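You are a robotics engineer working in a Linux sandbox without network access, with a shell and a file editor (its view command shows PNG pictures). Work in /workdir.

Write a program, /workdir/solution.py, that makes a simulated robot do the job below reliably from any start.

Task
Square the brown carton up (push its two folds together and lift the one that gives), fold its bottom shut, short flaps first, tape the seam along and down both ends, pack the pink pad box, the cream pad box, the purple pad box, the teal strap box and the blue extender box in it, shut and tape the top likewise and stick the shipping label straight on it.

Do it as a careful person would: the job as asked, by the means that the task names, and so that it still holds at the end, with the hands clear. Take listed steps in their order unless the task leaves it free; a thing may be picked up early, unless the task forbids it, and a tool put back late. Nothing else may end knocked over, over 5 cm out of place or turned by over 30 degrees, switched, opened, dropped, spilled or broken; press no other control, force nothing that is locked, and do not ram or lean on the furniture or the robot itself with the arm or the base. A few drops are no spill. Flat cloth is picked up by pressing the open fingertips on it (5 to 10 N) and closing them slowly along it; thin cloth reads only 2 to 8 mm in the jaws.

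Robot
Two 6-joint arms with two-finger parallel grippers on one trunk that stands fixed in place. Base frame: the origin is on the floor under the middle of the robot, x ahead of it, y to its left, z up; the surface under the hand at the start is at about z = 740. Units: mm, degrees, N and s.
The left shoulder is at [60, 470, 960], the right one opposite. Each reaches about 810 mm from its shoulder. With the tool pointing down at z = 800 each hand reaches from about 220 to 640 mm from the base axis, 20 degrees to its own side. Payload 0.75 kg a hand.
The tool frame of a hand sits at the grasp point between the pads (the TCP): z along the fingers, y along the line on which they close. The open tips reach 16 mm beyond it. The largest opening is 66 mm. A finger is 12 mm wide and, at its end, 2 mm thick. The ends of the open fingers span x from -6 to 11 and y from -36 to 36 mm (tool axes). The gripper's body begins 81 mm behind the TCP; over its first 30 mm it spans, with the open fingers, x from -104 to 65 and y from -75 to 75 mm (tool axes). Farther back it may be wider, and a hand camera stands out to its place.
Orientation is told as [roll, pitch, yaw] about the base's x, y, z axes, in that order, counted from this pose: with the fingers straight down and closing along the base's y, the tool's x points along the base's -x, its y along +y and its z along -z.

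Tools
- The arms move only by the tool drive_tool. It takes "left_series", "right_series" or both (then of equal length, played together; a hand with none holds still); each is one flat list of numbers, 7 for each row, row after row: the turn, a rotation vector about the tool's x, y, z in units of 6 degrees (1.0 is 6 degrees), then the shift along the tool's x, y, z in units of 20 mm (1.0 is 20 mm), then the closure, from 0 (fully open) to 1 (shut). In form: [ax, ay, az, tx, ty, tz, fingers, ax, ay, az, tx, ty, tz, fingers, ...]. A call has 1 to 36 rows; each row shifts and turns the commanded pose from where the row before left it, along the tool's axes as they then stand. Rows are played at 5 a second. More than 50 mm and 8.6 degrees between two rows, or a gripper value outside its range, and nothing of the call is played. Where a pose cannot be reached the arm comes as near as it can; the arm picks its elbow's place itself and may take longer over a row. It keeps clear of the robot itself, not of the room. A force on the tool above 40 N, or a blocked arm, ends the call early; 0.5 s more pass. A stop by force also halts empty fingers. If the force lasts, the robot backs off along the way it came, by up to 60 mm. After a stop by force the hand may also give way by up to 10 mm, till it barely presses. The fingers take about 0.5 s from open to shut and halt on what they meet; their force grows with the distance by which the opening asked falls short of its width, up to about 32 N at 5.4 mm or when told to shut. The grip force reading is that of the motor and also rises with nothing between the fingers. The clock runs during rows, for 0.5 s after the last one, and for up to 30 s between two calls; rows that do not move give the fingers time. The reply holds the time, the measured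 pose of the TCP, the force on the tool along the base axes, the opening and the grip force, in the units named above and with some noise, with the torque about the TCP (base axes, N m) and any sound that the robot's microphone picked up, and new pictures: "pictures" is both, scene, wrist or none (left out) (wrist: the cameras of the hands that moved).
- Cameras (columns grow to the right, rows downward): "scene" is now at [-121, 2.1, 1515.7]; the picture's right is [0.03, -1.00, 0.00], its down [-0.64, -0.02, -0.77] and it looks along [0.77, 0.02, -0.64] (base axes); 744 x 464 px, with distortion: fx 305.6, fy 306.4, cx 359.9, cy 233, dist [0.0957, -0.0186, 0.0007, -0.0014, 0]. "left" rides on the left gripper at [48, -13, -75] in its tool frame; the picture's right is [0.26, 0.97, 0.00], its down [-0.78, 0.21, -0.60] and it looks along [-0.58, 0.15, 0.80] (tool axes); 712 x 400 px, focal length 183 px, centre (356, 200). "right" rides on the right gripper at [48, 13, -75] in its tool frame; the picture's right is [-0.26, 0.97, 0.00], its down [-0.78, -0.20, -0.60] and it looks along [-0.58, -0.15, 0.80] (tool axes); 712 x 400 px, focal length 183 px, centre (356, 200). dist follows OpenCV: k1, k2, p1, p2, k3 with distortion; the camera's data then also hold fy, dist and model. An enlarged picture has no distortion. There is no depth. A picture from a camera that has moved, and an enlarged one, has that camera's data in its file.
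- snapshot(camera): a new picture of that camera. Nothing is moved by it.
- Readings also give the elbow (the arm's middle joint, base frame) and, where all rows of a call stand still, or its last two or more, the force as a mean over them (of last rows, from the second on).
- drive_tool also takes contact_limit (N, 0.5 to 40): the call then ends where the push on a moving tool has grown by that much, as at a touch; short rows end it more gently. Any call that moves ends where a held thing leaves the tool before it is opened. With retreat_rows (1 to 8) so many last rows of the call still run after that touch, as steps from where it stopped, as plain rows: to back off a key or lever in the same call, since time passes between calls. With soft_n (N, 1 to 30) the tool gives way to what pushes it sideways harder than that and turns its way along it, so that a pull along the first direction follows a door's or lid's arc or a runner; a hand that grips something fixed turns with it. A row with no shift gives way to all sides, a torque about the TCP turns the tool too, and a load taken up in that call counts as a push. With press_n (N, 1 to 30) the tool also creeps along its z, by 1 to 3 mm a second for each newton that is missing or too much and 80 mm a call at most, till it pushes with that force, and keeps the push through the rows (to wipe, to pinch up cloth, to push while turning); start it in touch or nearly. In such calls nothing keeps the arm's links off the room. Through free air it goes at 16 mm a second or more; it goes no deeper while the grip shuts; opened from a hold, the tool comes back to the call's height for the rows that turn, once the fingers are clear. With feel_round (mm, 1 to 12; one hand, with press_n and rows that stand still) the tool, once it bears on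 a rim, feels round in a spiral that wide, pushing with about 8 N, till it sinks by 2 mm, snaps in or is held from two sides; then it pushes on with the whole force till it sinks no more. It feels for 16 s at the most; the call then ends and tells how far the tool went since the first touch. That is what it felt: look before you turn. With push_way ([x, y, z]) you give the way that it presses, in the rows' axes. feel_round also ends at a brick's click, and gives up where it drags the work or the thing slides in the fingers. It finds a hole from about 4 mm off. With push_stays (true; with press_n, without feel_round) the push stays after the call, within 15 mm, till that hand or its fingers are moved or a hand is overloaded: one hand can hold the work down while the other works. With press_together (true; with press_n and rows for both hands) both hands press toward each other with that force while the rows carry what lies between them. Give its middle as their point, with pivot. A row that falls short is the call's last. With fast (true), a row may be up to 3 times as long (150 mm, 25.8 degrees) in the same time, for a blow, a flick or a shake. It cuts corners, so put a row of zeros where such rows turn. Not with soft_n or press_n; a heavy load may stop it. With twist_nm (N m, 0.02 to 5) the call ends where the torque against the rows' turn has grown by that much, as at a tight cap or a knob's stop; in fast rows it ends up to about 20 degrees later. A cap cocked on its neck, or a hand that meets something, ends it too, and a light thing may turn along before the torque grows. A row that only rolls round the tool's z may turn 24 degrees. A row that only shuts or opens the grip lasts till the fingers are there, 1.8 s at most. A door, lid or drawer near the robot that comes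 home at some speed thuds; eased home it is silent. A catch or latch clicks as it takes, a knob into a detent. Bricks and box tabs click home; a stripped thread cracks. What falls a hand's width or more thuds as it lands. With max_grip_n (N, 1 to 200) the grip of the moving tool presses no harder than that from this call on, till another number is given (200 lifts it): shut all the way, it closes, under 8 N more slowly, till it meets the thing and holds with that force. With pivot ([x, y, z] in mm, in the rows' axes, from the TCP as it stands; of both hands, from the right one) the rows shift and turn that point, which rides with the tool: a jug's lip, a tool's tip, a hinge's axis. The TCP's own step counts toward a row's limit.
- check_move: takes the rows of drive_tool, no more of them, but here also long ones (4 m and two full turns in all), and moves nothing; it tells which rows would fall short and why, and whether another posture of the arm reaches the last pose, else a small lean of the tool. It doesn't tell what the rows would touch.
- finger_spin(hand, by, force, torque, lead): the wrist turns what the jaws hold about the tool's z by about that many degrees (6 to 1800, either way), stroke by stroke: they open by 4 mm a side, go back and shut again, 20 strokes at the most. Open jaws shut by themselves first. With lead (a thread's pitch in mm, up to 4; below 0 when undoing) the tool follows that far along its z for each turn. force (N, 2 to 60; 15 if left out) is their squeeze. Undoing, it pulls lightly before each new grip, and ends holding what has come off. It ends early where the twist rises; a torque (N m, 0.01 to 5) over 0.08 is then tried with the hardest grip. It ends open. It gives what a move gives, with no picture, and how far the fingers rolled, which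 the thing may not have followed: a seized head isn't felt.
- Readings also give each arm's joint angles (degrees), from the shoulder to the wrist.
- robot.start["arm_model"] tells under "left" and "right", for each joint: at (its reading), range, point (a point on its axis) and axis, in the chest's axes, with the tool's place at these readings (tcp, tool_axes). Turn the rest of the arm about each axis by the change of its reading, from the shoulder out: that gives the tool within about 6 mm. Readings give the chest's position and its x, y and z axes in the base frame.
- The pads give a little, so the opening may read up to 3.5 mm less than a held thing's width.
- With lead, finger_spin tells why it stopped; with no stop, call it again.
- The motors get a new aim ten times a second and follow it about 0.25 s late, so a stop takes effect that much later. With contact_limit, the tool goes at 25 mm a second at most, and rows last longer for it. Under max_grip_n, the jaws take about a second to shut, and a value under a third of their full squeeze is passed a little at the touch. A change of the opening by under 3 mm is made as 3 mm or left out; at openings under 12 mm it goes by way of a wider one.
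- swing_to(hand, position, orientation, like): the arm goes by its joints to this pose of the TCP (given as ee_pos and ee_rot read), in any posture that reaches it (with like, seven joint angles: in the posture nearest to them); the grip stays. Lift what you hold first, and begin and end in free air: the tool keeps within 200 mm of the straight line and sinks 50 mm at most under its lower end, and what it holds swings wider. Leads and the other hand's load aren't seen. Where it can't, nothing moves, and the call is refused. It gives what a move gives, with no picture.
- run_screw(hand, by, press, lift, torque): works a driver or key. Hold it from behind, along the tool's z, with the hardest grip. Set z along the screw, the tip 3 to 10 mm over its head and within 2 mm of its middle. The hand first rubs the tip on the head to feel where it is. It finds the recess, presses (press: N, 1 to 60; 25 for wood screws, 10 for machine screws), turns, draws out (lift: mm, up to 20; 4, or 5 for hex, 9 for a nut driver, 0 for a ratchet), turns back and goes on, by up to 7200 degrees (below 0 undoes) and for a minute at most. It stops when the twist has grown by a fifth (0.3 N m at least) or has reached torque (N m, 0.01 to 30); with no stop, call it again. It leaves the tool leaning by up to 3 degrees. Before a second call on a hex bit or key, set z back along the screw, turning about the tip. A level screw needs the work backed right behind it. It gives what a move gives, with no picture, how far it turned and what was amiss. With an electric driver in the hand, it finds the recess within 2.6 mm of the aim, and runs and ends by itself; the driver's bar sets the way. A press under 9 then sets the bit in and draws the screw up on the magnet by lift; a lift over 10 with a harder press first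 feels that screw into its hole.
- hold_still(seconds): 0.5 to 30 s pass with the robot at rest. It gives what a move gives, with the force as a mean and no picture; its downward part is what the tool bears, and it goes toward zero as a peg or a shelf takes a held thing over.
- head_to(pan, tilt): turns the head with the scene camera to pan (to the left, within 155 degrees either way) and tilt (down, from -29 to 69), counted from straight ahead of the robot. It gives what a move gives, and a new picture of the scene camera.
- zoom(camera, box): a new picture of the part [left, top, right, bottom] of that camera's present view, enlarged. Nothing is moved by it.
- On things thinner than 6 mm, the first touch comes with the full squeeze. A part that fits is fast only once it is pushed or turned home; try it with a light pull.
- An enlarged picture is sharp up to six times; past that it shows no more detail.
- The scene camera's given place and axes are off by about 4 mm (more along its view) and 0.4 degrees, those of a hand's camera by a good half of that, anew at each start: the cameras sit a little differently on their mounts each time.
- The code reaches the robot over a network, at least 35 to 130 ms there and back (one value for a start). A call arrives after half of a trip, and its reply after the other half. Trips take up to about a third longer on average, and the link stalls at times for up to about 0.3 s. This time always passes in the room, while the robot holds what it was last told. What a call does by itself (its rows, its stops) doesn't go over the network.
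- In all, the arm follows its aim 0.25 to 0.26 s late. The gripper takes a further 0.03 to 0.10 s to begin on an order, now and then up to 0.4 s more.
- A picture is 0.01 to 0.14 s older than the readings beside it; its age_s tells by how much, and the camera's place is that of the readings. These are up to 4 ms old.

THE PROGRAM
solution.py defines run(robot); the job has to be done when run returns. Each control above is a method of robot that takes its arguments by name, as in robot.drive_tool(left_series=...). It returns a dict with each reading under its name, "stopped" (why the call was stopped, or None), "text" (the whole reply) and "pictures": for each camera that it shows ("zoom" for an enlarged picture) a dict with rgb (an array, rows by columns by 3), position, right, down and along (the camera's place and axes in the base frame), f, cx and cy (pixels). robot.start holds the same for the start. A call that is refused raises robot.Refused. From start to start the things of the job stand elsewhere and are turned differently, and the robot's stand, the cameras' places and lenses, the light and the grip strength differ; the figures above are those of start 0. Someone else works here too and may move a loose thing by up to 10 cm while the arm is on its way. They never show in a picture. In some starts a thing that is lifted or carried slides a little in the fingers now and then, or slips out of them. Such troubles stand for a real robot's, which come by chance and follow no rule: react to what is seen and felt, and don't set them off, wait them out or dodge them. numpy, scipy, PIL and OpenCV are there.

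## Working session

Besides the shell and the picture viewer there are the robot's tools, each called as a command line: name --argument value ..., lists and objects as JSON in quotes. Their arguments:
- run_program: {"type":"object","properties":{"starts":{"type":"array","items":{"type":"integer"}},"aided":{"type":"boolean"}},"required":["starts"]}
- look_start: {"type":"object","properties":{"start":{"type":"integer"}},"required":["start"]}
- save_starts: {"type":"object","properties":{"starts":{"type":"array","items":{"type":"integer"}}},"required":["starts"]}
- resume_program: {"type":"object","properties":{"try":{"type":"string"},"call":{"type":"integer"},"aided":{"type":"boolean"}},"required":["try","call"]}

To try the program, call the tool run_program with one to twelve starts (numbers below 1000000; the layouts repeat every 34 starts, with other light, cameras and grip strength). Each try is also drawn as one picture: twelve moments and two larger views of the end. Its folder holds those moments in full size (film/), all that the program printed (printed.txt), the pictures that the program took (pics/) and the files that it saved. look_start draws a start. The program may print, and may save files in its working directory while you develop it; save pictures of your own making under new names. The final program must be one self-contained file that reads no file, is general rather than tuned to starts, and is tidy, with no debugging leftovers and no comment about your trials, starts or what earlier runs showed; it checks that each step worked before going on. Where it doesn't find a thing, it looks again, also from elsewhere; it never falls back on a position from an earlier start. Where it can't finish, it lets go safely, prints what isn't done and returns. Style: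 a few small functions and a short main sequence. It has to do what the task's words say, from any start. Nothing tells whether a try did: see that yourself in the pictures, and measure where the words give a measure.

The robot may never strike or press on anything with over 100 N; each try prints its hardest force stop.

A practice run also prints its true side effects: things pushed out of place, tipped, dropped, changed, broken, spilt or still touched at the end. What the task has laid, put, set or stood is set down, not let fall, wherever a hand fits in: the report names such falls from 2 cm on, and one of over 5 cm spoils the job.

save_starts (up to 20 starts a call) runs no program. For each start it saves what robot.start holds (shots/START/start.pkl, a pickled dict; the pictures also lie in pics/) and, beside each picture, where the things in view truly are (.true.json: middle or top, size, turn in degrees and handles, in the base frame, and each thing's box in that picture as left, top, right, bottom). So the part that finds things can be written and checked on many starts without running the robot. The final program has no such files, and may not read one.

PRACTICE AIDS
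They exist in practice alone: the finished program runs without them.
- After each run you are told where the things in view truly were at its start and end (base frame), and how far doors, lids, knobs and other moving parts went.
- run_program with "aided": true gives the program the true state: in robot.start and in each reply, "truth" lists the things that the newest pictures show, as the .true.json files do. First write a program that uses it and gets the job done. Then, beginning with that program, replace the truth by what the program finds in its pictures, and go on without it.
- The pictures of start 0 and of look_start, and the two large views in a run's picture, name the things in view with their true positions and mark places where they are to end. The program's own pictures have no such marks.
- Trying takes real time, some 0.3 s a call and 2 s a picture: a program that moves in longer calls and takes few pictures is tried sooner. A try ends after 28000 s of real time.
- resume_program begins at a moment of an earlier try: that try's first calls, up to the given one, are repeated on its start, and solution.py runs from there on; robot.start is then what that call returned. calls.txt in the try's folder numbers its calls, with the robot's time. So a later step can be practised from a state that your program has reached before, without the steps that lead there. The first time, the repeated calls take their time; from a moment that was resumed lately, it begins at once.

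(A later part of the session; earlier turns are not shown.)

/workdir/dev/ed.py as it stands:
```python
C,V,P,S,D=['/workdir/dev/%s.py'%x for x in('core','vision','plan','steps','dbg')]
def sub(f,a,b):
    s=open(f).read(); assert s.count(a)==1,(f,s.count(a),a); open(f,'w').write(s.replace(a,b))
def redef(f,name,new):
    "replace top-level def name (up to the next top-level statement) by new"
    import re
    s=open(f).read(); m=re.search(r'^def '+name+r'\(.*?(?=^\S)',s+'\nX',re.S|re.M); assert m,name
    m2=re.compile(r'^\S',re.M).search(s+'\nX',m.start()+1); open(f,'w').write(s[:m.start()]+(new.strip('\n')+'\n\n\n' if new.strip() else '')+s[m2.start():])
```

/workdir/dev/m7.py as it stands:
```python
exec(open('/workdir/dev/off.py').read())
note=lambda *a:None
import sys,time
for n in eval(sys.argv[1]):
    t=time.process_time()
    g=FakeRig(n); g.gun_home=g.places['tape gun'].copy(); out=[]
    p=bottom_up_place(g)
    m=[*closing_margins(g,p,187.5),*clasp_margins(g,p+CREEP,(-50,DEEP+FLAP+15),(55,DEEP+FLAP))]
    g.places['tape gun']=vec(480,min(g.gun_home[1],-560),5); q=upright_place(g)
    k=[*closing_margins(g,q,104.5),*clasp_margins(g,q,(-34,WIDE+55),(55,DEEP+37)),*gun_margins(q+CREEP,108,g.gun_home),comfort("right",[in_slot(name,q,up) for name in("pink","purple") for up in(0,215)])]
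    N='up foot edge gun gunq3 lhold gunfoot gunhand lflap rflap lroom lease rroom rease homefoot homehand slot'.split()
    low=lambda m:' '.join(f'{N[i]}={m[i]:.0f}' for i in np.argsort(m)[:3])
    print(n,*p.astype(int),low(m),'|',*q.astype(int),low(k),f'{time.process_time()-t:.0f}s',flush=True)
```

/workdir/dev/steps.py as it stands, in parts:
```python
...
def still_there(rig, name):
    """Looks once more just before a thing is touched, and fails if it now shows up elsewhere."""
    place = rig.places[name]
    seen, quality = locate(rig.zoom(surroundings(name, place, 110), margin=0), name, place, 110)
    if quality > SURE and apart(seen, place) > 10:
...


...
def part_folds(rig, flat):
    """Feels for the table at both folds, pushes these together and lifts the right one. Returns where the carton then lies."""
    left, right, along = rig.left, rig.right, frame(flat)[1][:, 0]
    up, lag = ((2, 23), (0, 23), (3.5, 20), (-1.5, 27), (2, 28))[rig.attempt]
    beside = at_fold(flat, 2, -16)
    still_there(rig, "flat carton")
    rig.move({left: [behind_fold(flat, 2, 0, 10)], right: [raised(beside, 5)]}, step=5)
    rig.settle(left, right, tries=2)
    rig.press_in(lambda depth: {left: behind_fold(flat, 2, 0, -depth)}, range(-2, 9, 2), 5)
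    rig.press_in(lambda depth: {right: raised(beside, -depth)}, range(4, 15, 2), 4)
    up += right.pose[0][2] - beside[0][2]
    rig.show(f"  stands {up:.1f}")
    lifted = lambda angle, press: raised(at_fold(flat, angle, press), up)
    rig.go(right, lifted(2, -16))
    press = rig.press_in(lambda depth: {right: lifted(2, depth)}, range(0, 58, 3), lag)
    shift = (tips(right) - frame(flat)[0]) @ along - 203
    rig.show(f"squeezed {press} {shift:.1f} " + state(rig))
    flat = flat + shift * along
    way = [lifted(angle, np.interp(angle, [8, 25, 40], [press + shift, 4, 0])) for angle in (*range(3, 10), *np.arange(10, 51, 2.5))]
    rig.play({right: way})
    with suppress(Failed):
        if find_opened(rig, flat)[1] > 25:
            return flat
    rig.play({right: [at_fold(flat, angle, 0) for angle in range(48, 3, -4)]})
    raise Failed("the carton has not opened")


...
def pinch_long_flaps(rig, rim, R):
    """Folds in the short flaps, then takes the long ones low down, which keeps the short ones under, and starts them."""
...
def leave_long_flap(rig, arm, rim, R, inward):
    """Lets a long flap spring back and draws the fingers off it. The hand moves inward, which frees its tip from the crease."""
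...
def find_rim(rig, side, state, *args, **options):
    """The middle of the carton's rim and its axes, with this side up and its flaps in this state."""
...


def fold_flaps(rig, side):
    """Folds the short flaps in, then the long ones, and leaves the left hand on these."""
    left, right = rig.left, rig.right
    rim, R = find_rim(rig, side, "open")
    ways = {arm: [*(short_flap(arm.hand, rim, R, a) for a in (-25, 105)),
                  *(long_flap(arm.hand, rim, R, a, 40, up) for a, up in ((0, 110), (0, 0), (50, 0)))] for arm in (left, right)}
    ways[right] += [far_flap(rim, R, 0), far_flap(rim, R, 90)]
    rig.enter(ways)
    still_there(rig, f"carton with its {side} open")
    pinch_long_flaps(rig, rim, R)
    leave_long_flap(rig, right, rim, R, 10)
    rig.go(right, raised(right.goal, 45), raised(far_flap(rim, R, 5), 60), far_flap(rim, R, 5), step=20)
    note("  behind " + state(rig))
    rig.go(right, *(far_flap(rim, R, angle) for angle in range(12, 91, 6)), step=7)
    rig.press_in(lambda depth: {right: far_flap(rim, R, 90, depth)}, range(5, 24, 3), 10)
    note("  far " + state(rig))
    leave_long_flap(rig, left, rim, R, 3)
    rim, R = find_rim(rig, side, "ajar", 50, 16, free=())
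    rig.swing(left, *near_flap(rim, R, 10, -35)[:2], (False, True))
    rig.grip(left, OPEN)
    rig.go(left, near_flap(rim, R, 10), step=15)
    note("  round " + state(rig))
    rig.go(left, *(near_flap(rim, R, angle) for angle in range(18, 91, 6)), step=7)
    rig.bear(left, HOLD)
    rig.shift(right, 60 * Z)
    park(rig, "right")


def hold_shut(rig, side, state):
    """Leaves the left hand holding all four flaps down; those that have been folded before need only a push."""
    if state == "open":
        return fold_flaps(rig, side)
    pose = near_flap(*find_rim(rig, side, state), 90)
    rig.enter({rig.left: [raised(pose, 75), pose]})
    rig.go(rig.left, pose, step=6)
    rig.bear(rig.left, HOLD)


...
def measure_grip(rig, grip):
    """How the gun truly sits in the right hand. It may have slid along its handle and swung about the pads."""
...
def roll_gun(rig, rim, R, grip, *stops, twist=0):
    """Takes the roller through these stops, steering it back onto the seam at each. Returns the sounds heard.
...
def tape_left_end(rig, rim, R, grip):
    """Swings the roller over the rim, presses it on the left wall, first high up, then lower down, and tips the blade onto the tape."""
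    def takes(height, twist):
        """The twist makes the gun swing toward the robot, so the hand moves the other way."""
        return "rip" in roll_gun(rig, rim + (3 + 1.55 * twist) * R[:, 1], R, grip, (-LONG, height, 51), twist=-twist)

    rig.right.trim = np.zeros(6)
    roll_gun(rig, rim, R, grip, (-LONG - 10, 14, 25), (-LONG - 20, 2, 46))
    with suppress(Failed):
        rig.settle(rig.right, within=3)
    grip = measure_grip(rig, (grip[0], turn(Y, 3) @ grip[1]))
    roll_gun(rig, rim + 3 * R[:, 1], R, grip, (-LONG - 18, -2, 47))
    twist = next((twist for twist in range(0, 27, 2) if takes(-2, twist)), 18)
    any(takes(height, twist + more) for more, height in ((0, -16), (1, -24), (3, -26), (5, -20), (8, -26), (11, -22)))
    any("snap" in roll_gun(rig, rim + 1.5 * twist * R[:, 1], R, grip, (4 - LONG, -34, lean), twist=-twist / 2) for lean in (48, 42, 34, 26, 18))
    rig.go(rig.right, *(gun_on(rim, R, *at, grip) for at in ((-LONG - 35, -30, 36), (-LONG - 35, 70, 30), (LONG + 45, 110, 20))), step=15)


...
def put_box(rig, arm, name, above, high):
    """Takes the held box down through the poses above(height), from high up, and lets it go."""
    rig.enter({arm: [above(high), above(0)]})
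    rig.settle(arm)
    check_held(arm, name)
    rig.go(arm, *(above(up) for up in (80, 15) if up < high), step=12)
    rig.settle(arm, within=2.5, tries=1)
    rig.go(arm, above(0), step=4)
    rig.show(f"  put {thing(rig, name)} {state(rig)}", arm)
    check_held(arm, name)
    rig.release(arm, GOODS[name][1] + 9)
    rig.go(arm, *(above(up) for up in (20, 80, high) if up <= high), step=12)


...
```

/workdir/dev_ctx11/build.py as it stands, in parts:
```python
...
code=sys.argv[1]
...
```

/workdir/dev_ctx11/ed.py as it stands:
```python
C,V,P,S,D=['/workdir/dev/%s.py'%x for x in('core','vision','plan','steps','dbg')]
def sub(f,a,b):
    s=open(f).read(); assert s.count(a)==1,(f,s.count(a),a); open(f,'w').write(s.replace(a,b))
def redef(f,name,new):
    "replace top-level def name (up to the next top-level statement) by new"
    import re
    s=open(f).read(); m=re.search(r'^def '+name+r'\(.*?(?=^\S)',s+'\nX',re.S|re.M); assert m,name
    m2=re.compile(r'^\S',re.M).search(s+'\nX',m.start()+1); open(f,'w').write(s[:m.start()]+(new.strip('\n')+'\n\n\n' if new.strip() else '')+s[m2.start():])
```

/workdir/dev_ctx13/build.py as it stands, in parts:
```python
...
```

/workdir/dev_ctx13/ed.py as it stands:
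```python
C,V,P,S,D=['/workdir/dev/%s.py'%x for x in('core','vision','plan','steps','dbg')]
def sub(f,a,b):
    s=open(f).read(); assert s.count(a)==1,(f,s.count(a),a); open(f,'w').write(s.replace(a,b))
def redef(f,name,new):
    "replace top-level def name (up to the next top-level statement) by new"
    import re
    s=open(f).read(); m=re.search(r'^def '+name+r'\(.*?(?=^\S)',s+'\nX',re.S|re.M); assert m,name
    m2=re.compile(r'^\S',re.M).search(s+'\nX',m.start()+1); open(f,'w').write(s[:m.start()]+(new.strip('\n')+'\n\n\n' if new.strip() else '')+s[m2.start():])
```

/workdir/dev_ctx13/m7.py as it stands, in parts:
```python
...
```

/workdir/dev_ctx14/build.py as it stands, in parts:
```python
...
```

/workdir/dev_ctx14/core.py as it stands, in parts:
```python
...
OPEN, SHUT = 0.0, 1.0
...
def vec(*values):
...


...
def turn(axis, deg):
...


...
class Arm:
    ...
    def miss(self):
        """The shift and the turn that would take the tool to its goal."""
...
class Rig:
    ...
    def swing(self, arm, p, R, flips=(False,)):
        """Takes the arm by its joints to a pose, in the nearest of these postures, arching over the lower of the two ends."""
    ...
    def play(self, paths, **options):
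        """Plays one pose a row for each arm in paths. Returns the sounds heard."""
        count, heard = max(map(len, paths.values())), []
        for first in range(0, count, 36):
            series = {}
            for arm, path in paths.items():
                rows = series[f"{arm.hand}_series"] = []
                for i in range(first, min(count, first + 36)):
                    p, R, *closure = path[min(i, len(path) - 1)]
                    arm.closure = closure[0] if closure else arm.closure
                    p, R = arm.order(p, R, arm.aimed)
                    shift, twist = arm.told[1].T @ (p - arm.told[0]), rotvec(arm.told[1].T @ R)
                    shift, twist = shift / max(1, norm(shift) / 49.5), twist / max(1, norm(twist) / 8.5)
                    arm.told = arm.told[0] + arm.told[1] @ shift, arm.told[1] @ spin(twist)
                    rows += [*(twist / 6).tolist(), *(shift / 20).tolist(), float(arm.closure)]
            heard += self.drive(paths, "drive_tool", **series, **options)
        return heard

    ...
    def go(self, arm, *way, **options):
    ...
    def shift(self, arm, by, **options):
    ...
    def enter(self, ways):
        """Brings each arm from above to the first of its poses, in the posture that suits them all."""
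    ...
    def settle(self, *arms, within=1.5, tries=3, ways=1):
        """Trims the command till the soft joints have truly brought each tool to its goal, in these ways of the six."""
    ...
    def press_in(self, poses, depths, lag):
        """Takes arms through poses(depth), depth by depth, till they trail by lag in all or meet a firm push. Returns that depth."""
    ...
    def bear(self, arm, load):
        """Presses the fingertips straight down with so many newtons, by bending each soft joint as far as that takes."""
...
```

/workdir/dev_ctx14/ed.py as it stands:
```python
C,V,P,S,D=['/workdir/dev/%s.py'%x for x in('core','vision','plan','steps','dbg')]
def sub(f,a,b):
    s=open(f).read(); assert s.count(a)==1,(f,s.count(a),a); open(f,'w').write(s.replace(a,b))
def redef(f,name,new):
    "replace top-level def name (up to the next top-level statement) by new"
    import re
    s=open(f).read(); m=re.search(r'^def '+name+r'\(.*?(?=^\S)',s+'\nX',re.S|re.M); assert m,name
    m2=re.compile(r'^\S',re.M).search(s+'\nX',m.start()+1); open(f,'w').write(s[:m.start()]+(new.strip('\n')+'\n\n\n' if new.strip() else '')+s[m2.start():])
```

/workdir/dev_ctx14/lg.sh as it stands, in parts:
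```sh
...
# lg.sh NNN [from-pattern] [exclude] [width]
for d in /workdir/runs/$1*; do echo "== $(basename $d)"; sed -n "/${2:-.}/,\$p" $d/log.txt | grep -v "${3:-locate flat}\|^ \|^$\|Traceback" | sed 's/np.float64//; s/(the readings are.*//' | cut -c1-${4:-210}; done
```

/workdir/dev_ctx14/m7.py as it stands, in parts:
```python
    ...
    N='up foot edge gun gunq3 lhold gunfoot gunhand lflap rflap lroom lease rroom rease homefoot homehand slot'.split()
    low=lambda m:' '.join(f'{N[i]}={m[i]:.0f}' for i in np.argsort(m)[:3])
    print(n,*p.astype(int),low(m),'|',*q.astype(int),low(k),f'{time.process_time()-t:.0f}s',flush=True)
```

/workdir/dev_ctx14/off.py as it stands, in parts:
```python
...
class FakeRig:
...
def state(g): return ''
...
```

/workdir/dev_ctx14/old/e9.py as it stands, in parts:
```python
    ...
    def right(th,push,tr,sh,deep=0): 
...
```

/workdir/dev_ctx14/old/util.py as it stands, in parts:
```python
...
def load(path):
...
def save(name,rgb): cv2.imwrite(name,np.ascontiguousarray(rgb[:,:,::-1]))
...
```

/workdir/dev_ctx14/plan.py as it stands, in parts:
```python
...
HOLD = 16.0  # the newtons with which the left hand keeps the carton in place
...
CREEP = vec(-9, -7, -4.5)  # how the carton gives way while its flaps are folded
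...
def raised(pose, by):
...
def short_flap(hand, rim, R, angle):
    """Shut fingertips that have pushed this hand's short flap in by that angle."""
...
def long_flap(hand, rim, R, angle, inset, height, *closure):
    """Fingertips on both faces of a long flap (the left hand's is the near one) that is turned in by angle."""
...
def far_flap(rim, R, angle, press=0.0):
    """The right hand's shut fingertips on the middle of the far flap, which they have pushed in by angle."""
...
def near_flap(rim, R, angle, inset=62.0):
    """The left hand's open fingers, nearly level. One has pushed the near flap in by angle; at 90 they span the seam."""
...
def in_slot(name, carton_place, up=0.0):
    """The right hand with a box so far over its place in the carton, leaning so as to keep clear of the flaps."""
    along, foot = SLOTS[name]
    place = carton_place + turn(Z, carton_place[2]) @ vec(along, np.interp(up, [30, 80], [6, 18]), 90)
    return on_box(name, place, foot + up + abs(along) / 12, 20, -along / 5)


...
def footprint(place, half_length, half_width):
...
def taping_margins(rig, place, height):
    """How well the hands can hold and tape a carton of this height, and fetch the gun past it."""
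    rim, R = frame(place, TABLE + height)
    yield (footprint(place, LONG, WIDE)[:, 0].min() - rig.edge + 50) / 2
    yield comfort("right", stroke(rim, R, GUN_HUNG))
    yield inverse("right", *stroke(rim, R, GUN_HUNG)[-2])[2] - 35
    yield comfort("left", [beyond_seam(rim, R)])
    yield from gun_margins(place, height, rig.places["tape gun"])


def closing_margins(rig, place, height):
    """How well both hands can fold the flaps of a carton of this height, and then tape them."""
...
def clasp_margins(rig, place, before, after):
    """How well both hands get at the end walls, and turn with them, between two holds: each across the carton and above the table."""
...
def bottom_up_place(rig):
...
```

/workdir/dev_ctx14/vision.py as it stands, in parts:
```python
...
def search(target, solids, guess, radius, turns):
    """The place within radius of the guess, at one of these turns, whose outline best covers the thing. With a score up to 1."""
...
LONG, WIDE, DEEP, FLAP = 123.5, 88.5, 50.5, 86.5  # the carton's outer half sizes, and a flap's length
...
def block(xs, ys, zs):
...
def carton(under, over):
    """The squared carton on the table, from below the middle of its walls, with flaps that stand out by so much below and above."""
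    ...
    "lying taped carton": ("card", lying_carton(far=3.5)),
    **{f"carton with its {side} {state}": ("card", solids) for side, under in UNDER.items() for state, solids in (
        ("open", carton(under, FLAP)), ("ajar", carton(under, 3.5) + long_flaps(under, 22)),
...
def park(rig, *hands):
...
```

```bash
cd /workdir && sed -i 's/np.argsort(m)\[:3\]/np.argsort(m)[:5]/' dev/m7.py && python3 dev/m7.py "[3,8,9,10,11,33,5,6]"; f(){ sed -n "$2p" runs/100_start$1/log.txt | grep -v '^ \|^$' | sed 's/np.float64//; s/(the readings are[^C]*//; s/\.0\b//g; s/\. / /g; s/\.]/]/g; s/  */ /g; s/\[ /[/g; s/ [a-z]*.wall=[0-9]*//g; s/drive_tool//' | cut -c1-170; }; f 71 '305,402' | sed -n '/roll \[-81/,$p' | grep -v "locate"
```

```text
3 360 -230 -80 gunq3=5 lflap=5 lhold=7 edge=8 rease=12 | 400 -190 -72 rease=8 lroom=8 lhold=11 slot=13 gunq3=14 7s
8 370 -210 -74 gunhand=9 rease=10 gunq3=10 up=11 foot=11 | 400 -190 -72 rease=8 lroom=8 homefoot=10 lhold=11 slot=13 7s
9 380 -200 -72 edge=8 rease=9 gunq3=10 rflap=12 lflap=13 | 400 -190 -72 rease=8 lroom=8 lhold=11 slot=13 gunq3=14 7s
10 380 -210 -74 rease=10 gunq3=10 edge=10 lflap=10 rflap=13 | 390 -210 -74 lhold=7 rease=8 lroom=9 slot=11 lflap=13 7s
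11 350 -240 -80 edge=6 lflap=6 lhold=7 rease=11 gunq3=12 | 400 -190 -72 rease=8 lroom=8 lhold=11 slot=13 gunq3=14 7s
33 390 -200 -72 rease=9 gunq3=10 rflap=11 lflap=12 lroom=14 | 390 -200 -74 lhold=9 rease=9 lroom=9 slot=12 lflap=14 7s
5 340 -220 -78 gunq3=5 lroom=6 lflap=9 rease=12 gun=17 | 400 -190 -72 rease=8 lroom=8 lhold=11 slot=13 gunq3=14 9s
6 340 -220 -78 gunq3=5 lroom=6 lflap=9 rease=12 gun=17 | 390 -200 -74 lhold=9 rease=9 lroom=9 slot=12 lflap=14 10s
[745] roll [-81 -2 12] w 21.8 l 12 t -0 ax [-1 0] m [-4 -1 -15] true [-85 -4 12] mine [-76 2 13] F 14
[746] aside -0 q 1.72
[747] !  ['heard: rip']
[747] roll [-108 -2 12] w 21.8 l 12 t -0 ax [-1 0] m [-2 -0 -15] true [-114 -4 12] mine [-105 -1 13] F 16
[748] roll [-134 14 25] w 21.8 l 24 t -2 ax [-1 2] m [0 0 5] true [-147 -11 7] mine [-135 -2 8] F 22
[749] roll [-144 2 46] w 21.8 l 45 t 8 ax [-2 -13] m [1 -0 8] true [-158 -8 -13] mine [-146 -1 -7] F 26
[752] grip [-1.7 3.7 -1.2 -0.4 -1.9 -0.3] 0.51 n 24 pivot 0.1 O-err [-6.4 -1.5 9.4] w 21.8 
[753] roll [-142 -2 47] w 21.8 l 46 t 9 ax [-1 -14] m [-1 -1 -6] true [-151 -2 2] mine [-142 1 3] F 5
[754] roll [-124 -2 51] w 21.8 l 50 t 10 ax [-1 -15] m [1 -0 -8] true [-138 1 3] mine [-128 3 4] F 7
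[755] roll [-124 -2 51] w 21.8 l 52 t 9 ax [-1 -14] m [2 1 -9] true [-133 -1 7] mine [-123 -1 8] F 24
[756] roll [-124 -2 51] w 21.8 l 53 t 8 ax [-1 -13] m [2 2 -9] true [-130 -2 11] mine [-121 -4 10] F 19
[757] roll [-124 -2 51] w 21.8 l 56 t 7 ax [1 -11] m [-1 -2 -8] true [-121 4 15] mine [-111 -5 15] F 26
[758] roll [-124 -2 51] w 21.8 l 57 t 7 ax [1 -11] m [-1 -0 -8] true [-118 3 18] mine [-108 -7 18] F 4
[759] roll [-124 -2 51] w 21.8 l 59 t 7 ax [2 -10] m [-2 0 -5] true [-113 6 20] mine [-103 -8 20] F 13
[760] roll [-124 -2 51] w 21.8 l 60 t 7 ax [2 -9] m [-2 -0 -6] true [-111 8 22] mine [-100 -8 23] F 26
[761] roll [-124 -2 51] w 21.8 l 62 t 7 ax [3 -8] m [-1 -0 -6] true [-108 10 27] mine [-97 -9 28] F 27
[762] roll [-124 -2 51] w 21.8 l 63 t 6 ax [3 -7] m [-2 -1 -6] true [-104 12 31] mine [-93 -10 32] F 27
[763] roll [-124 -2 51] w 21.8 l 65 t 7 ax [4 -6] m [-2 0 -6] true [-100 15 36] mine [-90 -12 37] F 23
[764] roll [-124 -2 51] w 21.8 l 67 t 6 ax [4 -5] m [-1 1 -6] true [-97 15 41] mine [-87 -14 41] F 27
[765] !  ['heard: snap']
[765] roll [-124 -2 51] w 21.8 l 68 t 6 ax [5 -4] m [-1 0 -6] true [-95 18 44] mine [-84 -14 45] F 28
[766] roll [-124 -2 51] w 21.8 l 70 t 6 ax [5 -3] m [-1 -0 -6] true [-94 20 47] mine [-82 -14 50] F 14
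[767] roll [-124 -2 51] w 21.8 l 71 t 6 ax [5 -2] m [-0 -1 -6] true [-91 23 53] mine [-79 -15 55] F 26
[768] roll [-124 -16 51] w 21.8 l 66 t 6 ax [4 -6] m [-0 -0 -1] true [-100 14 19] mine [-90 -12 19] F 30
[769] roll [-124 -24 51] w 21.8 l 66 t 6 ax [4 -6] m [-0 2 -4] true [-100 14 14] mine [-90 -14 15] F 27
[770] roll [-124 -26 51] w 21.8 l 68 t 6 ax [4 -5] m [-2 -1 -4] true [-95 17 17] mine [-85 -13 17] F 28
[771] roll [-124 -20 51] w 21.8 l 70 t 6 ax [5 -4] m [-1 -0 2] true [-92 20 24] mine [-82 -14 24] F 12
[772] roll [-124 -26 51] w 21.8 l 72 t 6 ax [6 -2] m [-1 -0 -6] true [-89 24 30] mine [-79 -14 31] F 28
[773] roll [-124 -22 51] w 21.8 l 74 t 6 ax [6 -1] m [-1 -1 -4] true [-86 28 39] mine [-75 -15 41] F 9
[774] roll [-120 -34 48] w 22.6 l 63 t 8 ax [4 -10] m [-0 -1 -16] true [-94 17 14] mine [-94 -5 4] F 24
[775] roll [-120 -34 42] w 22.8 l 56 t 8 ax [4 -8] m [1 0 -18] true [-95 21 12] mine [-95 -3 3] F 22
[776] roll [-120 -34 34] w 22.8 l 48 t 6 ax [5 -2] m [1 -0 -21] true [-90 25 12] mine [-93 -0 2] F 21
[777] roll [-120 -34 26] w 22.9 l 39 t 1 ax [4 3] m [1 -1 -27] true [-87 25 12] mine [-93 1 2] F 20
[778] roll [-120 -34 18] w 22.9 l 31 t 0 ax [4 3] m [0 -1 -33] true [-85 23 12] mine [-92 2 5] F 21
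[779] !  ['heard: rip, snap']
[789] grip [-5.7 1.2 -1.2 0.3 2.8 0.1] 0.73 n 1 pivot 0.9 O-err [-4.1 4.9 -0.6] w 21.8 
[794] down pivot -3.6 O-err [-1 5.7 -4.5] w 21.8 [510, -507, 769] yaw 8 tilt 0
[801] warm scene ['1.03' '1.21' '0.47']
[805] warm left ['0.48' '0.51' '0.5']
[812] warm right ['0.95' '1' '0.55']
[815] FAILED close the tape does not stick all along C [475, -179, 792] -76 tilt 90 back.b=90 back.t=90 front.t=90 left.t=90 right.t=90
```

```bash
cd /workdir && cat > /tmp/a.py <<'E'
import re,glob,sys,numpy as np
num=lambda s:[int(float(x)) for x in s.split()]
for r in sorted(sum((glob.glob(f'runs/{k}_start*') for k in sys.argv[1:]),[])):
    out=None;rip=''
    for l in open(r+'/log.txt'):
        if 'CK held' in l: side=l.split()[2][5]
        if 'heard:' in l: rip='R'*('rip' in l)+'S'*('snap' in l)
        m=re.search(r'roll \[([^\]]*)\].* l (\S+) t.* m \[([^\]]*)\] true \[([^\]]*)\] mine \[([^\]]*)\]',l)
        if not m: continue
        at,mm,t,mi=num(m[1]),num(m[3]),num(m[4]),num(m[5])
        if at==[-144,2,46]: out=f"{r[5:8]} {r[14:]} {side} a:m{mm[2]}z{t[2]}"; n=0; got=0
        elif out:
            if at[0]==-142: out+=f" b:m{mm[2]}z{t[2]}/{mi[2]}"
            elif at[0]==-124:
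                if n==0 or rip: out+=f" {n}{rip}({at[1]}):{t[0]},{t[1]},{t[2]}/{mi[2]}m{mm[2]}l{m[2]}"
                n+=1
            elif at[0]==-120 and (rip or at[2]==18): print(out,f"cut{at[2]}{rip}l{m[2]}"); out=None
        rip=''
E
cp /tmp/a.py dev/le.py; python3 dev/le.py 100
```

```text
100 68 b a:m5z-9 b:m3z-6/-4 0R(-2):-140,-3,-12/-5m1l48 4R(-20):-141,-4,-28/-13m-4l47 cut42Sl36
100 68 t a:m6z-9 b:m10z-13/-11 0(-2):-137,-2,-7/-5m2l50 3R(-2):-136,-3,-7/2m1l51 4R(-16):-137,-2,-22/-10m0l50 cut42Sl39
100 69 b a:m8z-11 b:m1z-6/-3 0R(-2):-139,-2,-16/-10m6l49 1R(-16):-139,-4,-25/-18m0l48 cut42Sl38
100 69 t a:m6z-8 b:m-1z-5/-2 0R(-2):-138,0,-12/-7m3l49 2R(-24):-139,0,-29/-23m-2l49 cut48Rl45
100 70 b a:m6z-14 b:m4z-8/-6 0R(-2):-138,1,-12/-7m4l49 2R(-24):-137,-1,-31/-27m1l50 cut42Sl39
100 70 t a:m0z9 b:m0z15/13 0(-2):130,-18,16/16m0l59 cut34Sl48
100 70 t a:m13z11 b:m-28z14/21 0R(-2):-1,12,15/26m-38l40 3R(-26):-5,18,14/30m-64l40 cut18l31
100 71 b a:m5z-9 b:m2z-5/-4 0(-2):-141,-2,-10/-5m0l48 1R(-2):-140,-6,-10/-3m0l48 2R(-16):-140,-8,-24/-15m-1l48 cut48RSl44
100 71 t a:m8z-13 b:m-6z2/3 0(-2):-138,1,3/4m-8l50 11S(-2):-95,18,44/45m-6l68 cut18l31
100 71 t a:m6z-10 b:m-5z2/2 0(-2):-137,0,0/0m-5l50 12S(-2):-94,16,44/49m-4l69 cut18l33
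100 71 t a:m6z-9 b:m0z-3/-3 0(-2):-138,0,-7/-6m2l50 4R(-2):-140,-6,-4/6m0l51 6R(-24):-140,-4,-23/-10m-4l51 cut42Sl39
100 72 b a:m6z-10 b:m10z-15/-11 0R(-2):-137,-1,-18/-11m8l49 2R(-24):-138,-4,-34/-25m0l48 cut42Sl38
100 72 t a:m4z-6 b:m1z-6/-3 0R(-2):-136,2,-7/0m-4l49 3R(-26):-136,-1,-31/-23m-2l50 cut42Sl38
100 73 b a:m6z-16 b:m6z-9/-7 0R(-2):-137,1,-13/-9m6l50 3R(-26):-136,-1,-32/-26m1l50 cut48Rl44
100 73 t a:m-5z28 b:m-4z34/2 0(-2):-12,14,32/1m-7l63 cut18l31
100 73 t a:m6z-15 b:m0z-4/-2 0R(-2):-136,-2,-5/1m-5l49 3R(-26):-138,-5,-29/-21m-5l49 cut48Rl45
100 74 b a:m7z-13 b:m7z-10/-8 0R(-2):-139,-3,-16/-9m5l49 1R(-16):-140,-5,-28/-20m2l48 cut42Sl37
100 74 t a:m6z-9 b:m2z-7/-3 0(-2):-138,1,-10/-3m0l49 1R(-2):-139,0,-11/-2m0l49 2R(-16):-137,-2,-22/-14m-2l50 cut48Rl44
100 76 b a:m5z-7 b:m10z-15/-11 0R(-2):-139,-3,-17/-10m7l49 2R(-24):-139,-7,-35/-27m2l49 cut48Rl45
100 76 t a:m7z-10 b:m2z-7/-3 0(-2):-138,0,-4/0m-5l50 1R(-2):-139,-1,-3/4m-7l49 4R(-26):-138,-2,-23/-16m-9l51 cut42Sl39
100 77 b a:m6z-12 b:m7z-12/-8 0(-2):-139,0,-15/-5m3l48 3R(-2):-140,-3,-13/4m-1l48 4R(-16):-139,-5,-28/-8m-1l48 cut48Sl42
100 77 t a:m6z-13 b:m1z-8/-3 0(-2):-138,-1,-9/-4m1l50 4R(-2):-139,-2,-10/5m1l51 5R(-16):-139,-1,-24/-7m0l50 cut42Sl38
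100 78 b a:m4z-6 b:m4z-7/-4 0R(-2):-139,-2,-14/-7m4l49 cut18l9
100 78 b a:m7z-10 b:m9z-13/-9 0R(-2):-141,3,-16/-10m7l49 3R(-26):-141,-1,-35/-26m1l48 cut42Sl38
100 78 b a:m-10z13 b:m-5z14/7 0R(-2):-16,6,13/3m-2l58 2R(-24):-1,5,13/-7m-8l64 cut18l26
100 78 t a:m5z-9 b:m2z-4/-3 0(-2):-141,1,-7/-4m0l49 3R(-2):-141,-2,-8/2m0l50 5R(-24):-140,-4,-31/-18m2l50 cut48Rl45
100 79 b a:m4z-5 b:m3z-8/-5 0R(-2):-140,-5,-12/-5m1l48 3R(-26):-140,-5,-29/-20m-7l48 cut48Sl44
100 79 t a:m7z-7 b:m13z-18/-14 0R(-2):-137,4,-18/-13m9l50 1R(-16):-137,0,-24/-17m-2l49 cut48Rl45
```

```bash
cd /workdir && cat > /tmp/p.py <<'E'
exec(open('dev/ed.py').read())
sub(P,'''    yield (footprint(place, LONG, WIDE)[:, 0].min() - rig.edge + 50) / 2
''','''    on_table = np.sort((rim + block((-LONG, LONG), (-WIDE,), (0,)) @ R.T)[:, 0]) - rig.edge
    yield min((on_table[0] + 50) / 2, on_table[1] / 2.5)
''')
sub(S,'''    with suppress(Failed):
        rig.settle(rig.right, within=3)
    grip = measure_grip(rig, (grip[0], turn(Y, 3) @ grip[1]))
    roll_gun(rig, rim + 3 * R[:, 1], R, grip, (-LONG - 18, -2, 47))
    twist = next((twist for twist in range(0, 27, 2) if takes(-2, twist)), 18)
''','''    grip = measure_grip(rig, (grip[0], turn(Y, 3) @ grip[1]))
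    roll_gun(rig, rim + 3 * R[:, 1], R, grip, (-LONG - 18, 0, 47))
    top = min(0, rig.right.miss[2] - 6)
    roll_gun(rig, rim + 3 * R[:, 1], R, grip, (-LONG - 14, top, 48))
    twist = next((twist for twist in range(0, 27, 2) if takes(top, twist)), 18)
''')
E
python3 /tmp/p.py; cat > dev/m8.py <<'E'
exec(open('/workdir/dev/off.py').read())
note=lambda *a:None
import sys
N='up foot edge gun gunq3 lhold gunfoot gunhand lflap rflap lroom lease rroom rease lroom2 lease2 rroom2 rease2'.split()
for r in sys.argv[1:]:
    d=pickle.load(open(f'runs/{r}/ck_square_up.pkl','rb'))[0]; old=pickle.load(open(f'runs/{r}/ck_turn_bottom_up.pkl','rb'))[0]['work_place']
    g=FakeRig(0); g.edge=d['edge']; g.places=d['places']
    p=bottom_up_place(g)
    for q in old,p:
        m=[*closing_margins(g,q,187.5),*clasp_margins(g,q,(55,DEEP+FLAP),(55,DEEP+FLAP)),*clasp_margins(g,q+CREEP,(-50,DEEP+FLAP+15),(55,DEEP+FLAP))]
        print(r if q is old else '   ->',*q.astype(int),' '.join(f'{N[i]}={m[i]:.0f}' for i in np.argsort(m)[:5]),end=' ')
    print()
E
python3 dev/m8.py 100_start78 100_start79 100_start77 100_start73 094_start37 094_start44
```

```text
100_start78 360 -240 -78 edge=-0 rease=7 lflap=8 lhold=8 rroom=9    -> 370 -210 -74 rease=7 edge=8 rease2=10 gunq3=10 lflap=11 
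100_start79 370 -240 -76 edge=2 rroom=5 rease=6 lflap=8 rease2=8    -> 380 -200 -72 rroom=4 rease=6 edge=9 rease2=9 gunq3=10 
100_start77 360 -240 -78 edge=-0 rease=7 lflap=8 lhold=8 rease2=10    -> 380 -200 -72 rroom=4 rease=6 rease2=9 gunq3=10 rflap=12 
100_start73 330 -230 -80 edge=3 lroom2=4 rroom=4 gunq3=6 lflap=8    -> 340 -220 -78 rroom=4 gunq3=5 lroom2=6 lflap=9 edge=9 
094_start37 360 -240 -78 edge=-2 rease=7 lflap=8 rroom=8 lhold=8    -> 380 -200 -72 rease=6 rroom=6 rease2=9 gunq3=10 edge=11 
094_start44 370 -230 -76 edge=4 rease=7 rroom=9 lflap=9 rease2=9    -> 380 -210 -74 rease=7 rease2=10 gunq3=10 edge=10 lflap=10 
```

```bash
cd /workdir && for s in 68 69 70 71 72 73 74 76 77 78 79; do echo -n "$s: "; grep -A1 "CK held" runs/100_start$s/log.txt | grep follow | sed 's/.*\] \([0-9.]*\) .*/\1/' | tr '\n' ' '; done; echo;  f(){ sed -n "$2p" runs/100_start$1/log.txt | grep -v '^ \|^$' | sed 's/np.float64//; s/(the readings are[^C]*//; s/\.0\b//g; s/\. / /g; s/\.]/]/g; s/  */ /g; s/\[ /[/g; s/ [a-z]*.wall=[0-9]*//g; s/drive_tool//; s/carton with its//' | cut -c1-170; }; f 70 '96,110'; f 70 '436,450'; f 73 '321,335'; grep -n "loose\|ajar\|def carton\|def lid" -A0 dev/vision.py; sed -n '/^def carton/,/^$/p; /^def recognise/,/^$/p' dev/vision.py
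```

```text
68: 0.33 0.47 69: 0.35 0.46 70: 0.13 0.48 0.44 0.57 71: 0.36 0.49 0.41 0.40 72: 0.32 0.35 0.45 73: 0.34 0.47 0.40 74: 0.32 0.45 76: 0.26 0.45 77: 0.22 0.46 78: 0.47 0.47 0.48 0.49 79: 0.30 0.49 
[237] locate  bottom open scene [352.3 -229.5 -84.7] score 0.62 match 0.44
[237] locate  bottom loose scene [343.8 -231.6 -79.6] score 0.84 match 0.65
[237] locate  bottom shut scene [344 -230.2 -80.5] score 0.81 match 0.72
[238] locate  bottom shut scene [344 -230.1 -80.6] score 0.82 match 0.69
[239] locate  bottom shut scene [343.9 -230.1 -80.6] score 0.81 match 0.69
[240] warm scene ['0.44' '1.09' '0.48']
[243] warm left ['0.48' '0.51' '0.51']
[249] warm right ['0.51' '0.57' '0.54']
[253] locate  bottom shut scene [343.9 -230 -80.6] score 0.82 match 0.71
[259] CK held_bottom t=363.6 C [205, -252, 876] -77 tilt 90 back.b=50 back.t=-3 front.b=87 left.b=91 right.b=89
[260] follow [343.1 -225.3 -80.2] 0.13 
[261] locate tape gun scene [398.8 -595.8 3.5] score 0.83 match 0.94
[269] locate tape gun right [396.9 -597 3.2] score 0.73 match 1.00
[269] seen [398.8 -595.8 3.5] [396.9 -597 3.2] OLD [368, -603, 769] yaw 4 tilt 0
[274] at gun pivot -0.1 O-err [8.9 2 -0.2] w 46 
[1063] locate  top loose scene [328.1 -233.4 -82.4] score 0.81 match 0.73
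[1063] locate  top shut scene [328.7 -233.3 -82.7] score 0.80 match 0.76
[1064] locate  top shut scene [328.7 -233.2 -82.8] score 0.81 match 0.77
[1065] locate  top shut scene [328.6 -233.2 -82.8] score 0.81 match 0.76
[1066] warm scene ['-0.89' '0.51' '0.49']
[1070] warm left ['0.48' '0.52' '0.5']
[1077] warm right ['0.5' '0.59' '0.58']
[1081] locate  top shut scene [328.7 -233 -82.9] score 0.81 match 0.78
[1087] CK held_top t=1518.2 C [377, -205, 792] -73 tilt 90 back.t=84 front.b=90 front.t=55 left.t=89 right.t=89
[1088] follow [291.4 -232.3 -74.2] 0.44 
[1089] locate tape gun scene [481.6 -597.5 4.9] score 0.82 match 0.96
[1093] locate tape gun right [480.9 -599.3 4.7] score 0.78 match 1.00
[1093] seen [481.6 -597.5 4.9] [480.9 -599.3 4.7] [451, -605, 769] yaw 5 tilt 0
[1097] at gun pivot -0.2 O-err [5 6.5 -0.7] w 45.5 
[1101] grip [-1.8 1.2 0.1 0.6 -3.5 0.2] 0.78 n 1 pivot -0 O-err [6.2 3 -0.3] w 21.8 
[702] locate  top open scene [375 -198.9 -81 ] score 0.60 match 0.57
[702] locate  top loose scene [373.6 -199 -80.7] score 0.84 match 0.83
[702] locate  top shut scene [373.8 -198.5 -80.6] score 0.83 match 0.87
[703] locate  top shut scene [373.8 -198.4 -80.5] score 0.83 match 0.85
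[704] locate  top shut scene [373.8 -198.4 -80.4] score 0.82 match 0.84
[705] warm scene ['-0.8' '0.48' '0.48']
[709] warm left ['0.51' '0.55' '0.53']
[716] warm right ['0.56' '0.61' '0.59']
[720] locate  top shut scene [373.8 -198.5 -80.5] score 0.82 match 0.86
[727] CK held_top t=1069.5 C [414, -172, 792] -71 tilt 90 back.t=84 front.t=59 left.t=89 right.t=89
[728] follow [335.8 -199.7 -72.6] 0.47 
[729] locate tape gun scene [480.8 -562.8 5.1] score 0.88 match 0.96
[733] locate tape gun right [475.6 -566.1 4.5] score 0.77 match 1.00
[733] seen [480.8 -562.8 5.1] [475.6 -566.1 4.5] [441, -572, 769] yaw 5 tilt 0
[736] at gun pivot -0.2 O-err [1.7 4.7 0.2] w 46 
181:def carton(under, over):
--
209:        ("open", carton(under, FLAP)), ("ajar", carton(under, 3.5) + long_flaps(under, 22)),
210:        ("loose", carton(under, 3.5) + long_flaps(under, 51, 51)), ("shut", carton(under, 1)))},
def carton(under, over):
    """The squared carton on the table, from below the middle of its walls, with flaps that stand out by so much below and above."""
    def ring(inset, low, high):
        return np.vstack([block((inset - 120, 120 - inset), (-WIDE, WIDE), (low, high)),
                          block((-LONG, LONG), (inset - 85, 85 - inset), (low + 4, high - 4))])
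    return [ring(0, under, under + 2 * DEEP), ring(3.5, 0, under + 2 * DEEP + over)]

def recognise(rig, names, guess, radius=110):
    """Which of these shapes the carton has now. Those with the same outline are told apart by their upper sides."""
    park(rig, *HANDS)
    view = rig.zoom(np.vstack([surroundings(name, guess, radius) for name in names]), margin=0)
    found = {name: locate(view, name, guess, radius) for name in names}
    alike = set(names) <= set(FACES)
    name = max(found, key=lambda name: found[name][1] + (alike and FACES[name] == upper_face(view, found[name][0])))
    if found[name][1] > SURE:
        rig.places["carton"] = found[name][0]
    return name
```

```bash
cd /workdir && cat > /tmp/p.py <<'E'
exec(open('dev/ed.py').read())
redef(S,'fold_flaps','''def push_far_flap(rig, rim, R):
    """Lays the far flap flat with the right hand, which stays on it and so holds the carton."""
    right = rig.right
    rig.go(right, raised(far_flap(rim, R, 5), 60), far_flap(rim, R, 5), step=20)
    note("  behind " + state(rig))
    rig.go(right, *(far_flap(rim, R, angle) for angle in range(12, 91, 6)), step=7)
    rig.press_in(lambda depth: {right: far_flap(rim, R, 90, depth)}, range(5, 24, 3), 11)
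    note("  far " + state(rig))


def push_near_flap(rig, rim, R):
    """Lays the near flap flat with the left hand, which takes both long flaps over from the right one."""
    left = rig.left
    rig.grip(left, OPEN)
    rig.go(left, near_flap(rim, R, 10), step=15)
    note("  round " + state(rig))
    rig.go(left, *(near_flap(rim, R, angle) for angle in range(18, 91, 6)), step=7)
    rig.bear(left, HOLD)
    rig.shift(rig.right, 60 * Z)
    park(rig, "right")


def fold_flaps(rig, side):
    """Folds the short flaps in, then the long ones, and leaves the left hand on these."""
    left, right = rig.left, rig.right
    rim, R = find_rim(rig, side, "open")
    ways = {arm: [*(short_flap(arm.hand, rim, R, a) for a in (-25, 105)),
                  *(long_flap(arm.hand, rim, R, a, 40, up) for a, up in ((0, 110), (0, 0), (50, 0)))] for arm in (left, right)}
    ways[right] += [far_flap(rim, R, 0), far_flap(rim, R, 90)]
    rig.enter(ways)
    still_there(rig, f"carton with its {side} open")
    pinch_long_flaps(rig, rim, R)
    leave_long_flap(rig, right, rim, R, 10)
    rig.shift(right, 45 * Z)
    push_far_flap(rig, rim, R)
    leave_long_flap(rig, left, rim, R, 3)
    rim, R = find_rim(rig, side, "ajar", 50, 16, free=())
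    rig.swing(left, *near_flap(rim, R, 10, -35)[:2], (False, True))
    push_near_flap(rig, rim, R)
''')
redef(S,'hold_shut','''def fold_again(rig, rim, R):
    """Pushes down long flaps that have sprung back, and leaves the left hand on them."""
    rig.enter({rig.right: [raised(far_flap(rim, R, 5), 60), far_flap(rim, R, 5), far_flap(rim, R, 90)],
               rig.left: [near_flap(rim, R, 10, -35), near_flap(rim, R, 10), near_flap(rim, R, 90)]})
    push_far_flap(rig, rim, R)
    push_near_flap(rig, rim, R)
''')
sub(S,'''    hold_shut(rig, side, state)
''','''    if state == "open":
        fold_flaps(rig, side)
    else:
        fold_again(rig, *find_rim(rig, side, state))
''')
E
python3 /tmp/p.py; f(){ sed -n "$2p" runs/100_start$1/log.txt | grep -v '^ \|^$' | sed 's/np.float64//; s/(the readings are[^C]*//; s/\.0\b//g; s/\. / /g; s/\.]/]/g; s/  */ /g; s/\[ /[/g; s/ [a-z]*.wall=[0-9]*//g; s/drive_tool//; s/carton with its//; s/ [a-z]*\.b=90//g; s/ er\[[^]]*\]//g' | cut -c1-190; }; f 73 243,250; echo; f 74 217,235; echo; f 74 272,279; echo; f 70 358,364; echo; f 72 57,62
```

```text
[500] locate purple right [307.2 16.1 20.1] score 0.77 match 0.84
[500] seen [302.6 15.5 19.6] [307.2 16.1 20.1] [300, 17, 759] yaw -160 tilt 0
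[507] astride R p[309.6 17.9 778.8] e[0 0.9 1.8] F[1 0 4] w65.5
[507] at box R p[309.6 17.9 778.8] e[0 0.9 1.8] F[1 0 4] w65.5
[511] locate  top open scene [410.5 -187.8 -70.6] score 0.56 match 0.81
[515] !  ['stopped in row 2 (right hand): the force on the tool passed its limit at 49 N 
[515] FAILED pack a move was cut short: stopped in row 2 (right hand): the force on the tool passed its limit at 49 N C [487, -157, 792] -71 tilt 90 left.t=-9
[515] where L p[218.2 400.8 1099.8] e[-1.8 0.8 -0.2] F[2 2 1] w60.5 R p[407.7 -107.6 850.3] e[0 0 0] F[-5 -4 21] w50.5

[446] locate cream scene [306.5 14.3 19.9] score 0.93 match 0.93
[450] locate cream right [309.5 15 20.2] score 0.88 match 1.00
[450] seen [306.5 14.3 19.9] [309.5 15 20.2] [301, 17, 759] yaw 20 tilt 0
[457] astride R p[315.1 20 798.1] e[3.2 4.1 21 ] F[-2 -4 22] w66
[457] FAILED pack a finger has landed on the cream box C [480, -162, 792] -72 tilt 90
[457] where L p[218.7 400.5 1099.7] e[-1.3 0.5 -0.3] F[4 -3 2] w60.5 R p[315.1 20 798.1] e[3.2 4.1 21 ] F[-2 -4 22] w66
[471] locate  top open scene [404.7 -190.7 -72.1] score 0.88 match 0.99
[471] locate  top loose scene [405 -190.9 -72.2] score 0.51 match 0.55
[471] locate  top shut scene [405.2 -191 -72.2] score 0.51 match 0.52
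[472] locate  top open scene [404.8 -190.7 -72.1] score 0.88 match 0.99
[473] locate cream scene [353.3 -12.4 20 ] score 0.94 match 0.97
[473] best -8 (array([353.3, -12.4, 200 ]), 20)
[473] best -8 (array([353.3, -12.4, 200 ]), 30)
[473] best 21 [320 15 20]
[477] locate cream left [352.4 -10.4 199.8] score 0.92 match 0.98
[477] seen [353.3 -12.4 200 ] [352.4 -10.4 199.8] [348, -10, 759] yaw 20 tilt 0
[479] !  ['stopped in row 2 (left hand): the force on the tool passed its limit at 40 N 
[479] FAILED pack a move was cut short: stopped in row 2 (left hand): the force on the tool passed its limit at 40 N C [462, -178, 792] -72 tilt 90
[479] where L p[369 -15.5 851.5] e[0 0 0] F[13 -15 3] w65.4 R p[218.9 -400.7 1099.7] e[-1.1 -0.7 -0.3] F[3 4 5] w66

[584] locate purple right [307.5 16.8 19.5] score 0.79 match 1.00
[584] seen [303.9 16.3 19.2] [307.5 16.8 19.5] [299, 19, 759] yaw 19 tilt 0
[590] astride R p[309.5 16.5 776.1] e[-0.4 -1.2 -1 ] F[2 2 4] w65.4
[590] at box R p[309.5 16.5 776.1] e[-0.4 -1.2 -1 ] F[2 2 4] w65.4
[594] locate  top open scene [388.8 -209.9 -72.8] score 0.62 match 0.88
[600] !  ['stopped in row 18 (right hand): the force on the tool passed its limit at 40 N 
[600] FAILED pack a move was cut short: stopped in row 18 (right hand): the force on the tool passed its limit at 40 N C [464, -183, 792] -73 tilt 90 left.t=-6
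[600] where L p[218 401.2 1100.2] e[-2 1.2 0.2] F[2 -3 4] w60.5 R p[387.4 -128.8 848.6] e[0 0 0] F[0 0 0] w50.5

[850] locate purple scene [300.1 -19.8 0 ] score 0.79 match 1.00
[854] locate purple right [304.4 -21 0 ] score 0.79 match 0.82
[854] seen [300.1 -19.8 0 ] [304.4 -21 0 ] [301, -17, 759] yaw 1 tilt 0
[860] astride R p[307 -20.6 779.1] e[0 0.3 2.1] F[2 2 6] w66
[860] at box R p[307 -20.6 779.1] e[0 0.3 2.1] F[2 2 6] w66
[861] FAILED pack the purple box is not in the hand C [429, -215, 792] -79 tilt 90
[861] where L p[218.7 400.9 1099.4] e[-1.3 0.9 -0.6] F[4 -2 1] w60.5 R p[304.9 -23.2 775.1] e[-2.1 -2.2 -2 ] F[-4 -13 4] w0

[122] press 6 [(4, 28), (8, 22)]
[123] press 8 [(4, 29), (11, 21)]
[124] press 10 [(5, 33), (14, 25)]
[125] !  ['stopped in row 33 (left hand): the force on the tool passed its limit at 40 N 
[125] FAILED turn_bottom_up a move was cut short: stopped in row 33 (left hand): the force on the tool passed its limit at 40 N C [263, -238, 876] -78 tilt 90
[125] where L p[375.7 -72.9 876.3] e[0 0 0] F[2 -2 -1] w43.7 R p[426 -351 882.8] e[0 0 0] F[1 -0 -0] w44
```

```bash
cd /workdir && cat > /tmp/p.py <<'E'
exec(open('dev/ed.py').read())
sub(P,'''vec(along, np.interp(up, [30, 80], [6, 18]), 90)''','''vec(along * np.interp(up, [42, 58], [1, 0.8]), np.interp(up, [30, 80], [6, 18]), 90)''')
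sub(S,'for up in (80, 15) if up < high','for up in (80, 58, 42, 15) if up < high')
E
python3 /tmp/p.py; python3 dev/build.py "job(g)"; python3 -c "
from PIL import Image
i=Image.open('runs/100_start77/film.png'); print(i.size); w,h=i.size; i.crop((0,int(h*0.56),w,h)).save('view/a.png')"
```

```text
(1280, 1000)
```

View /workdir/view/a.png

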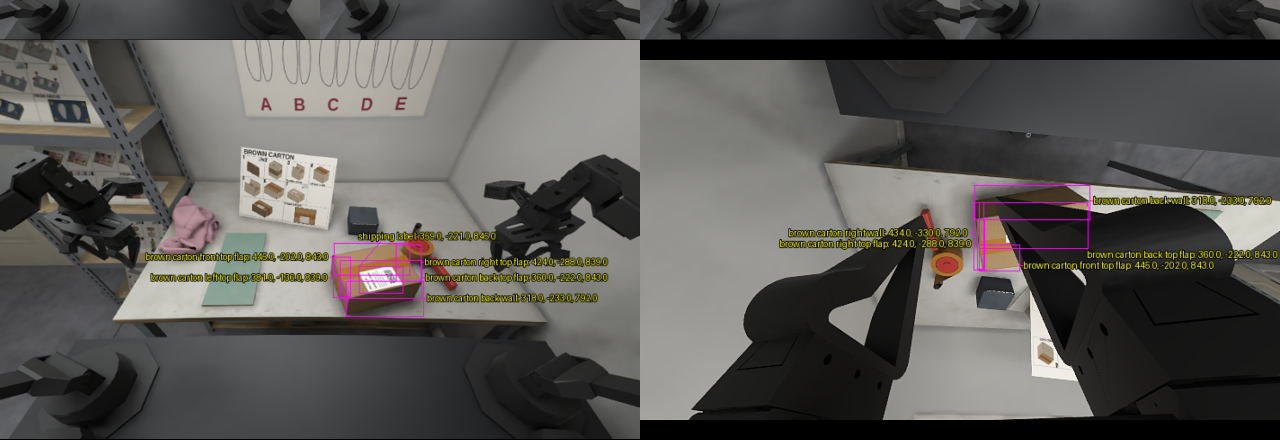

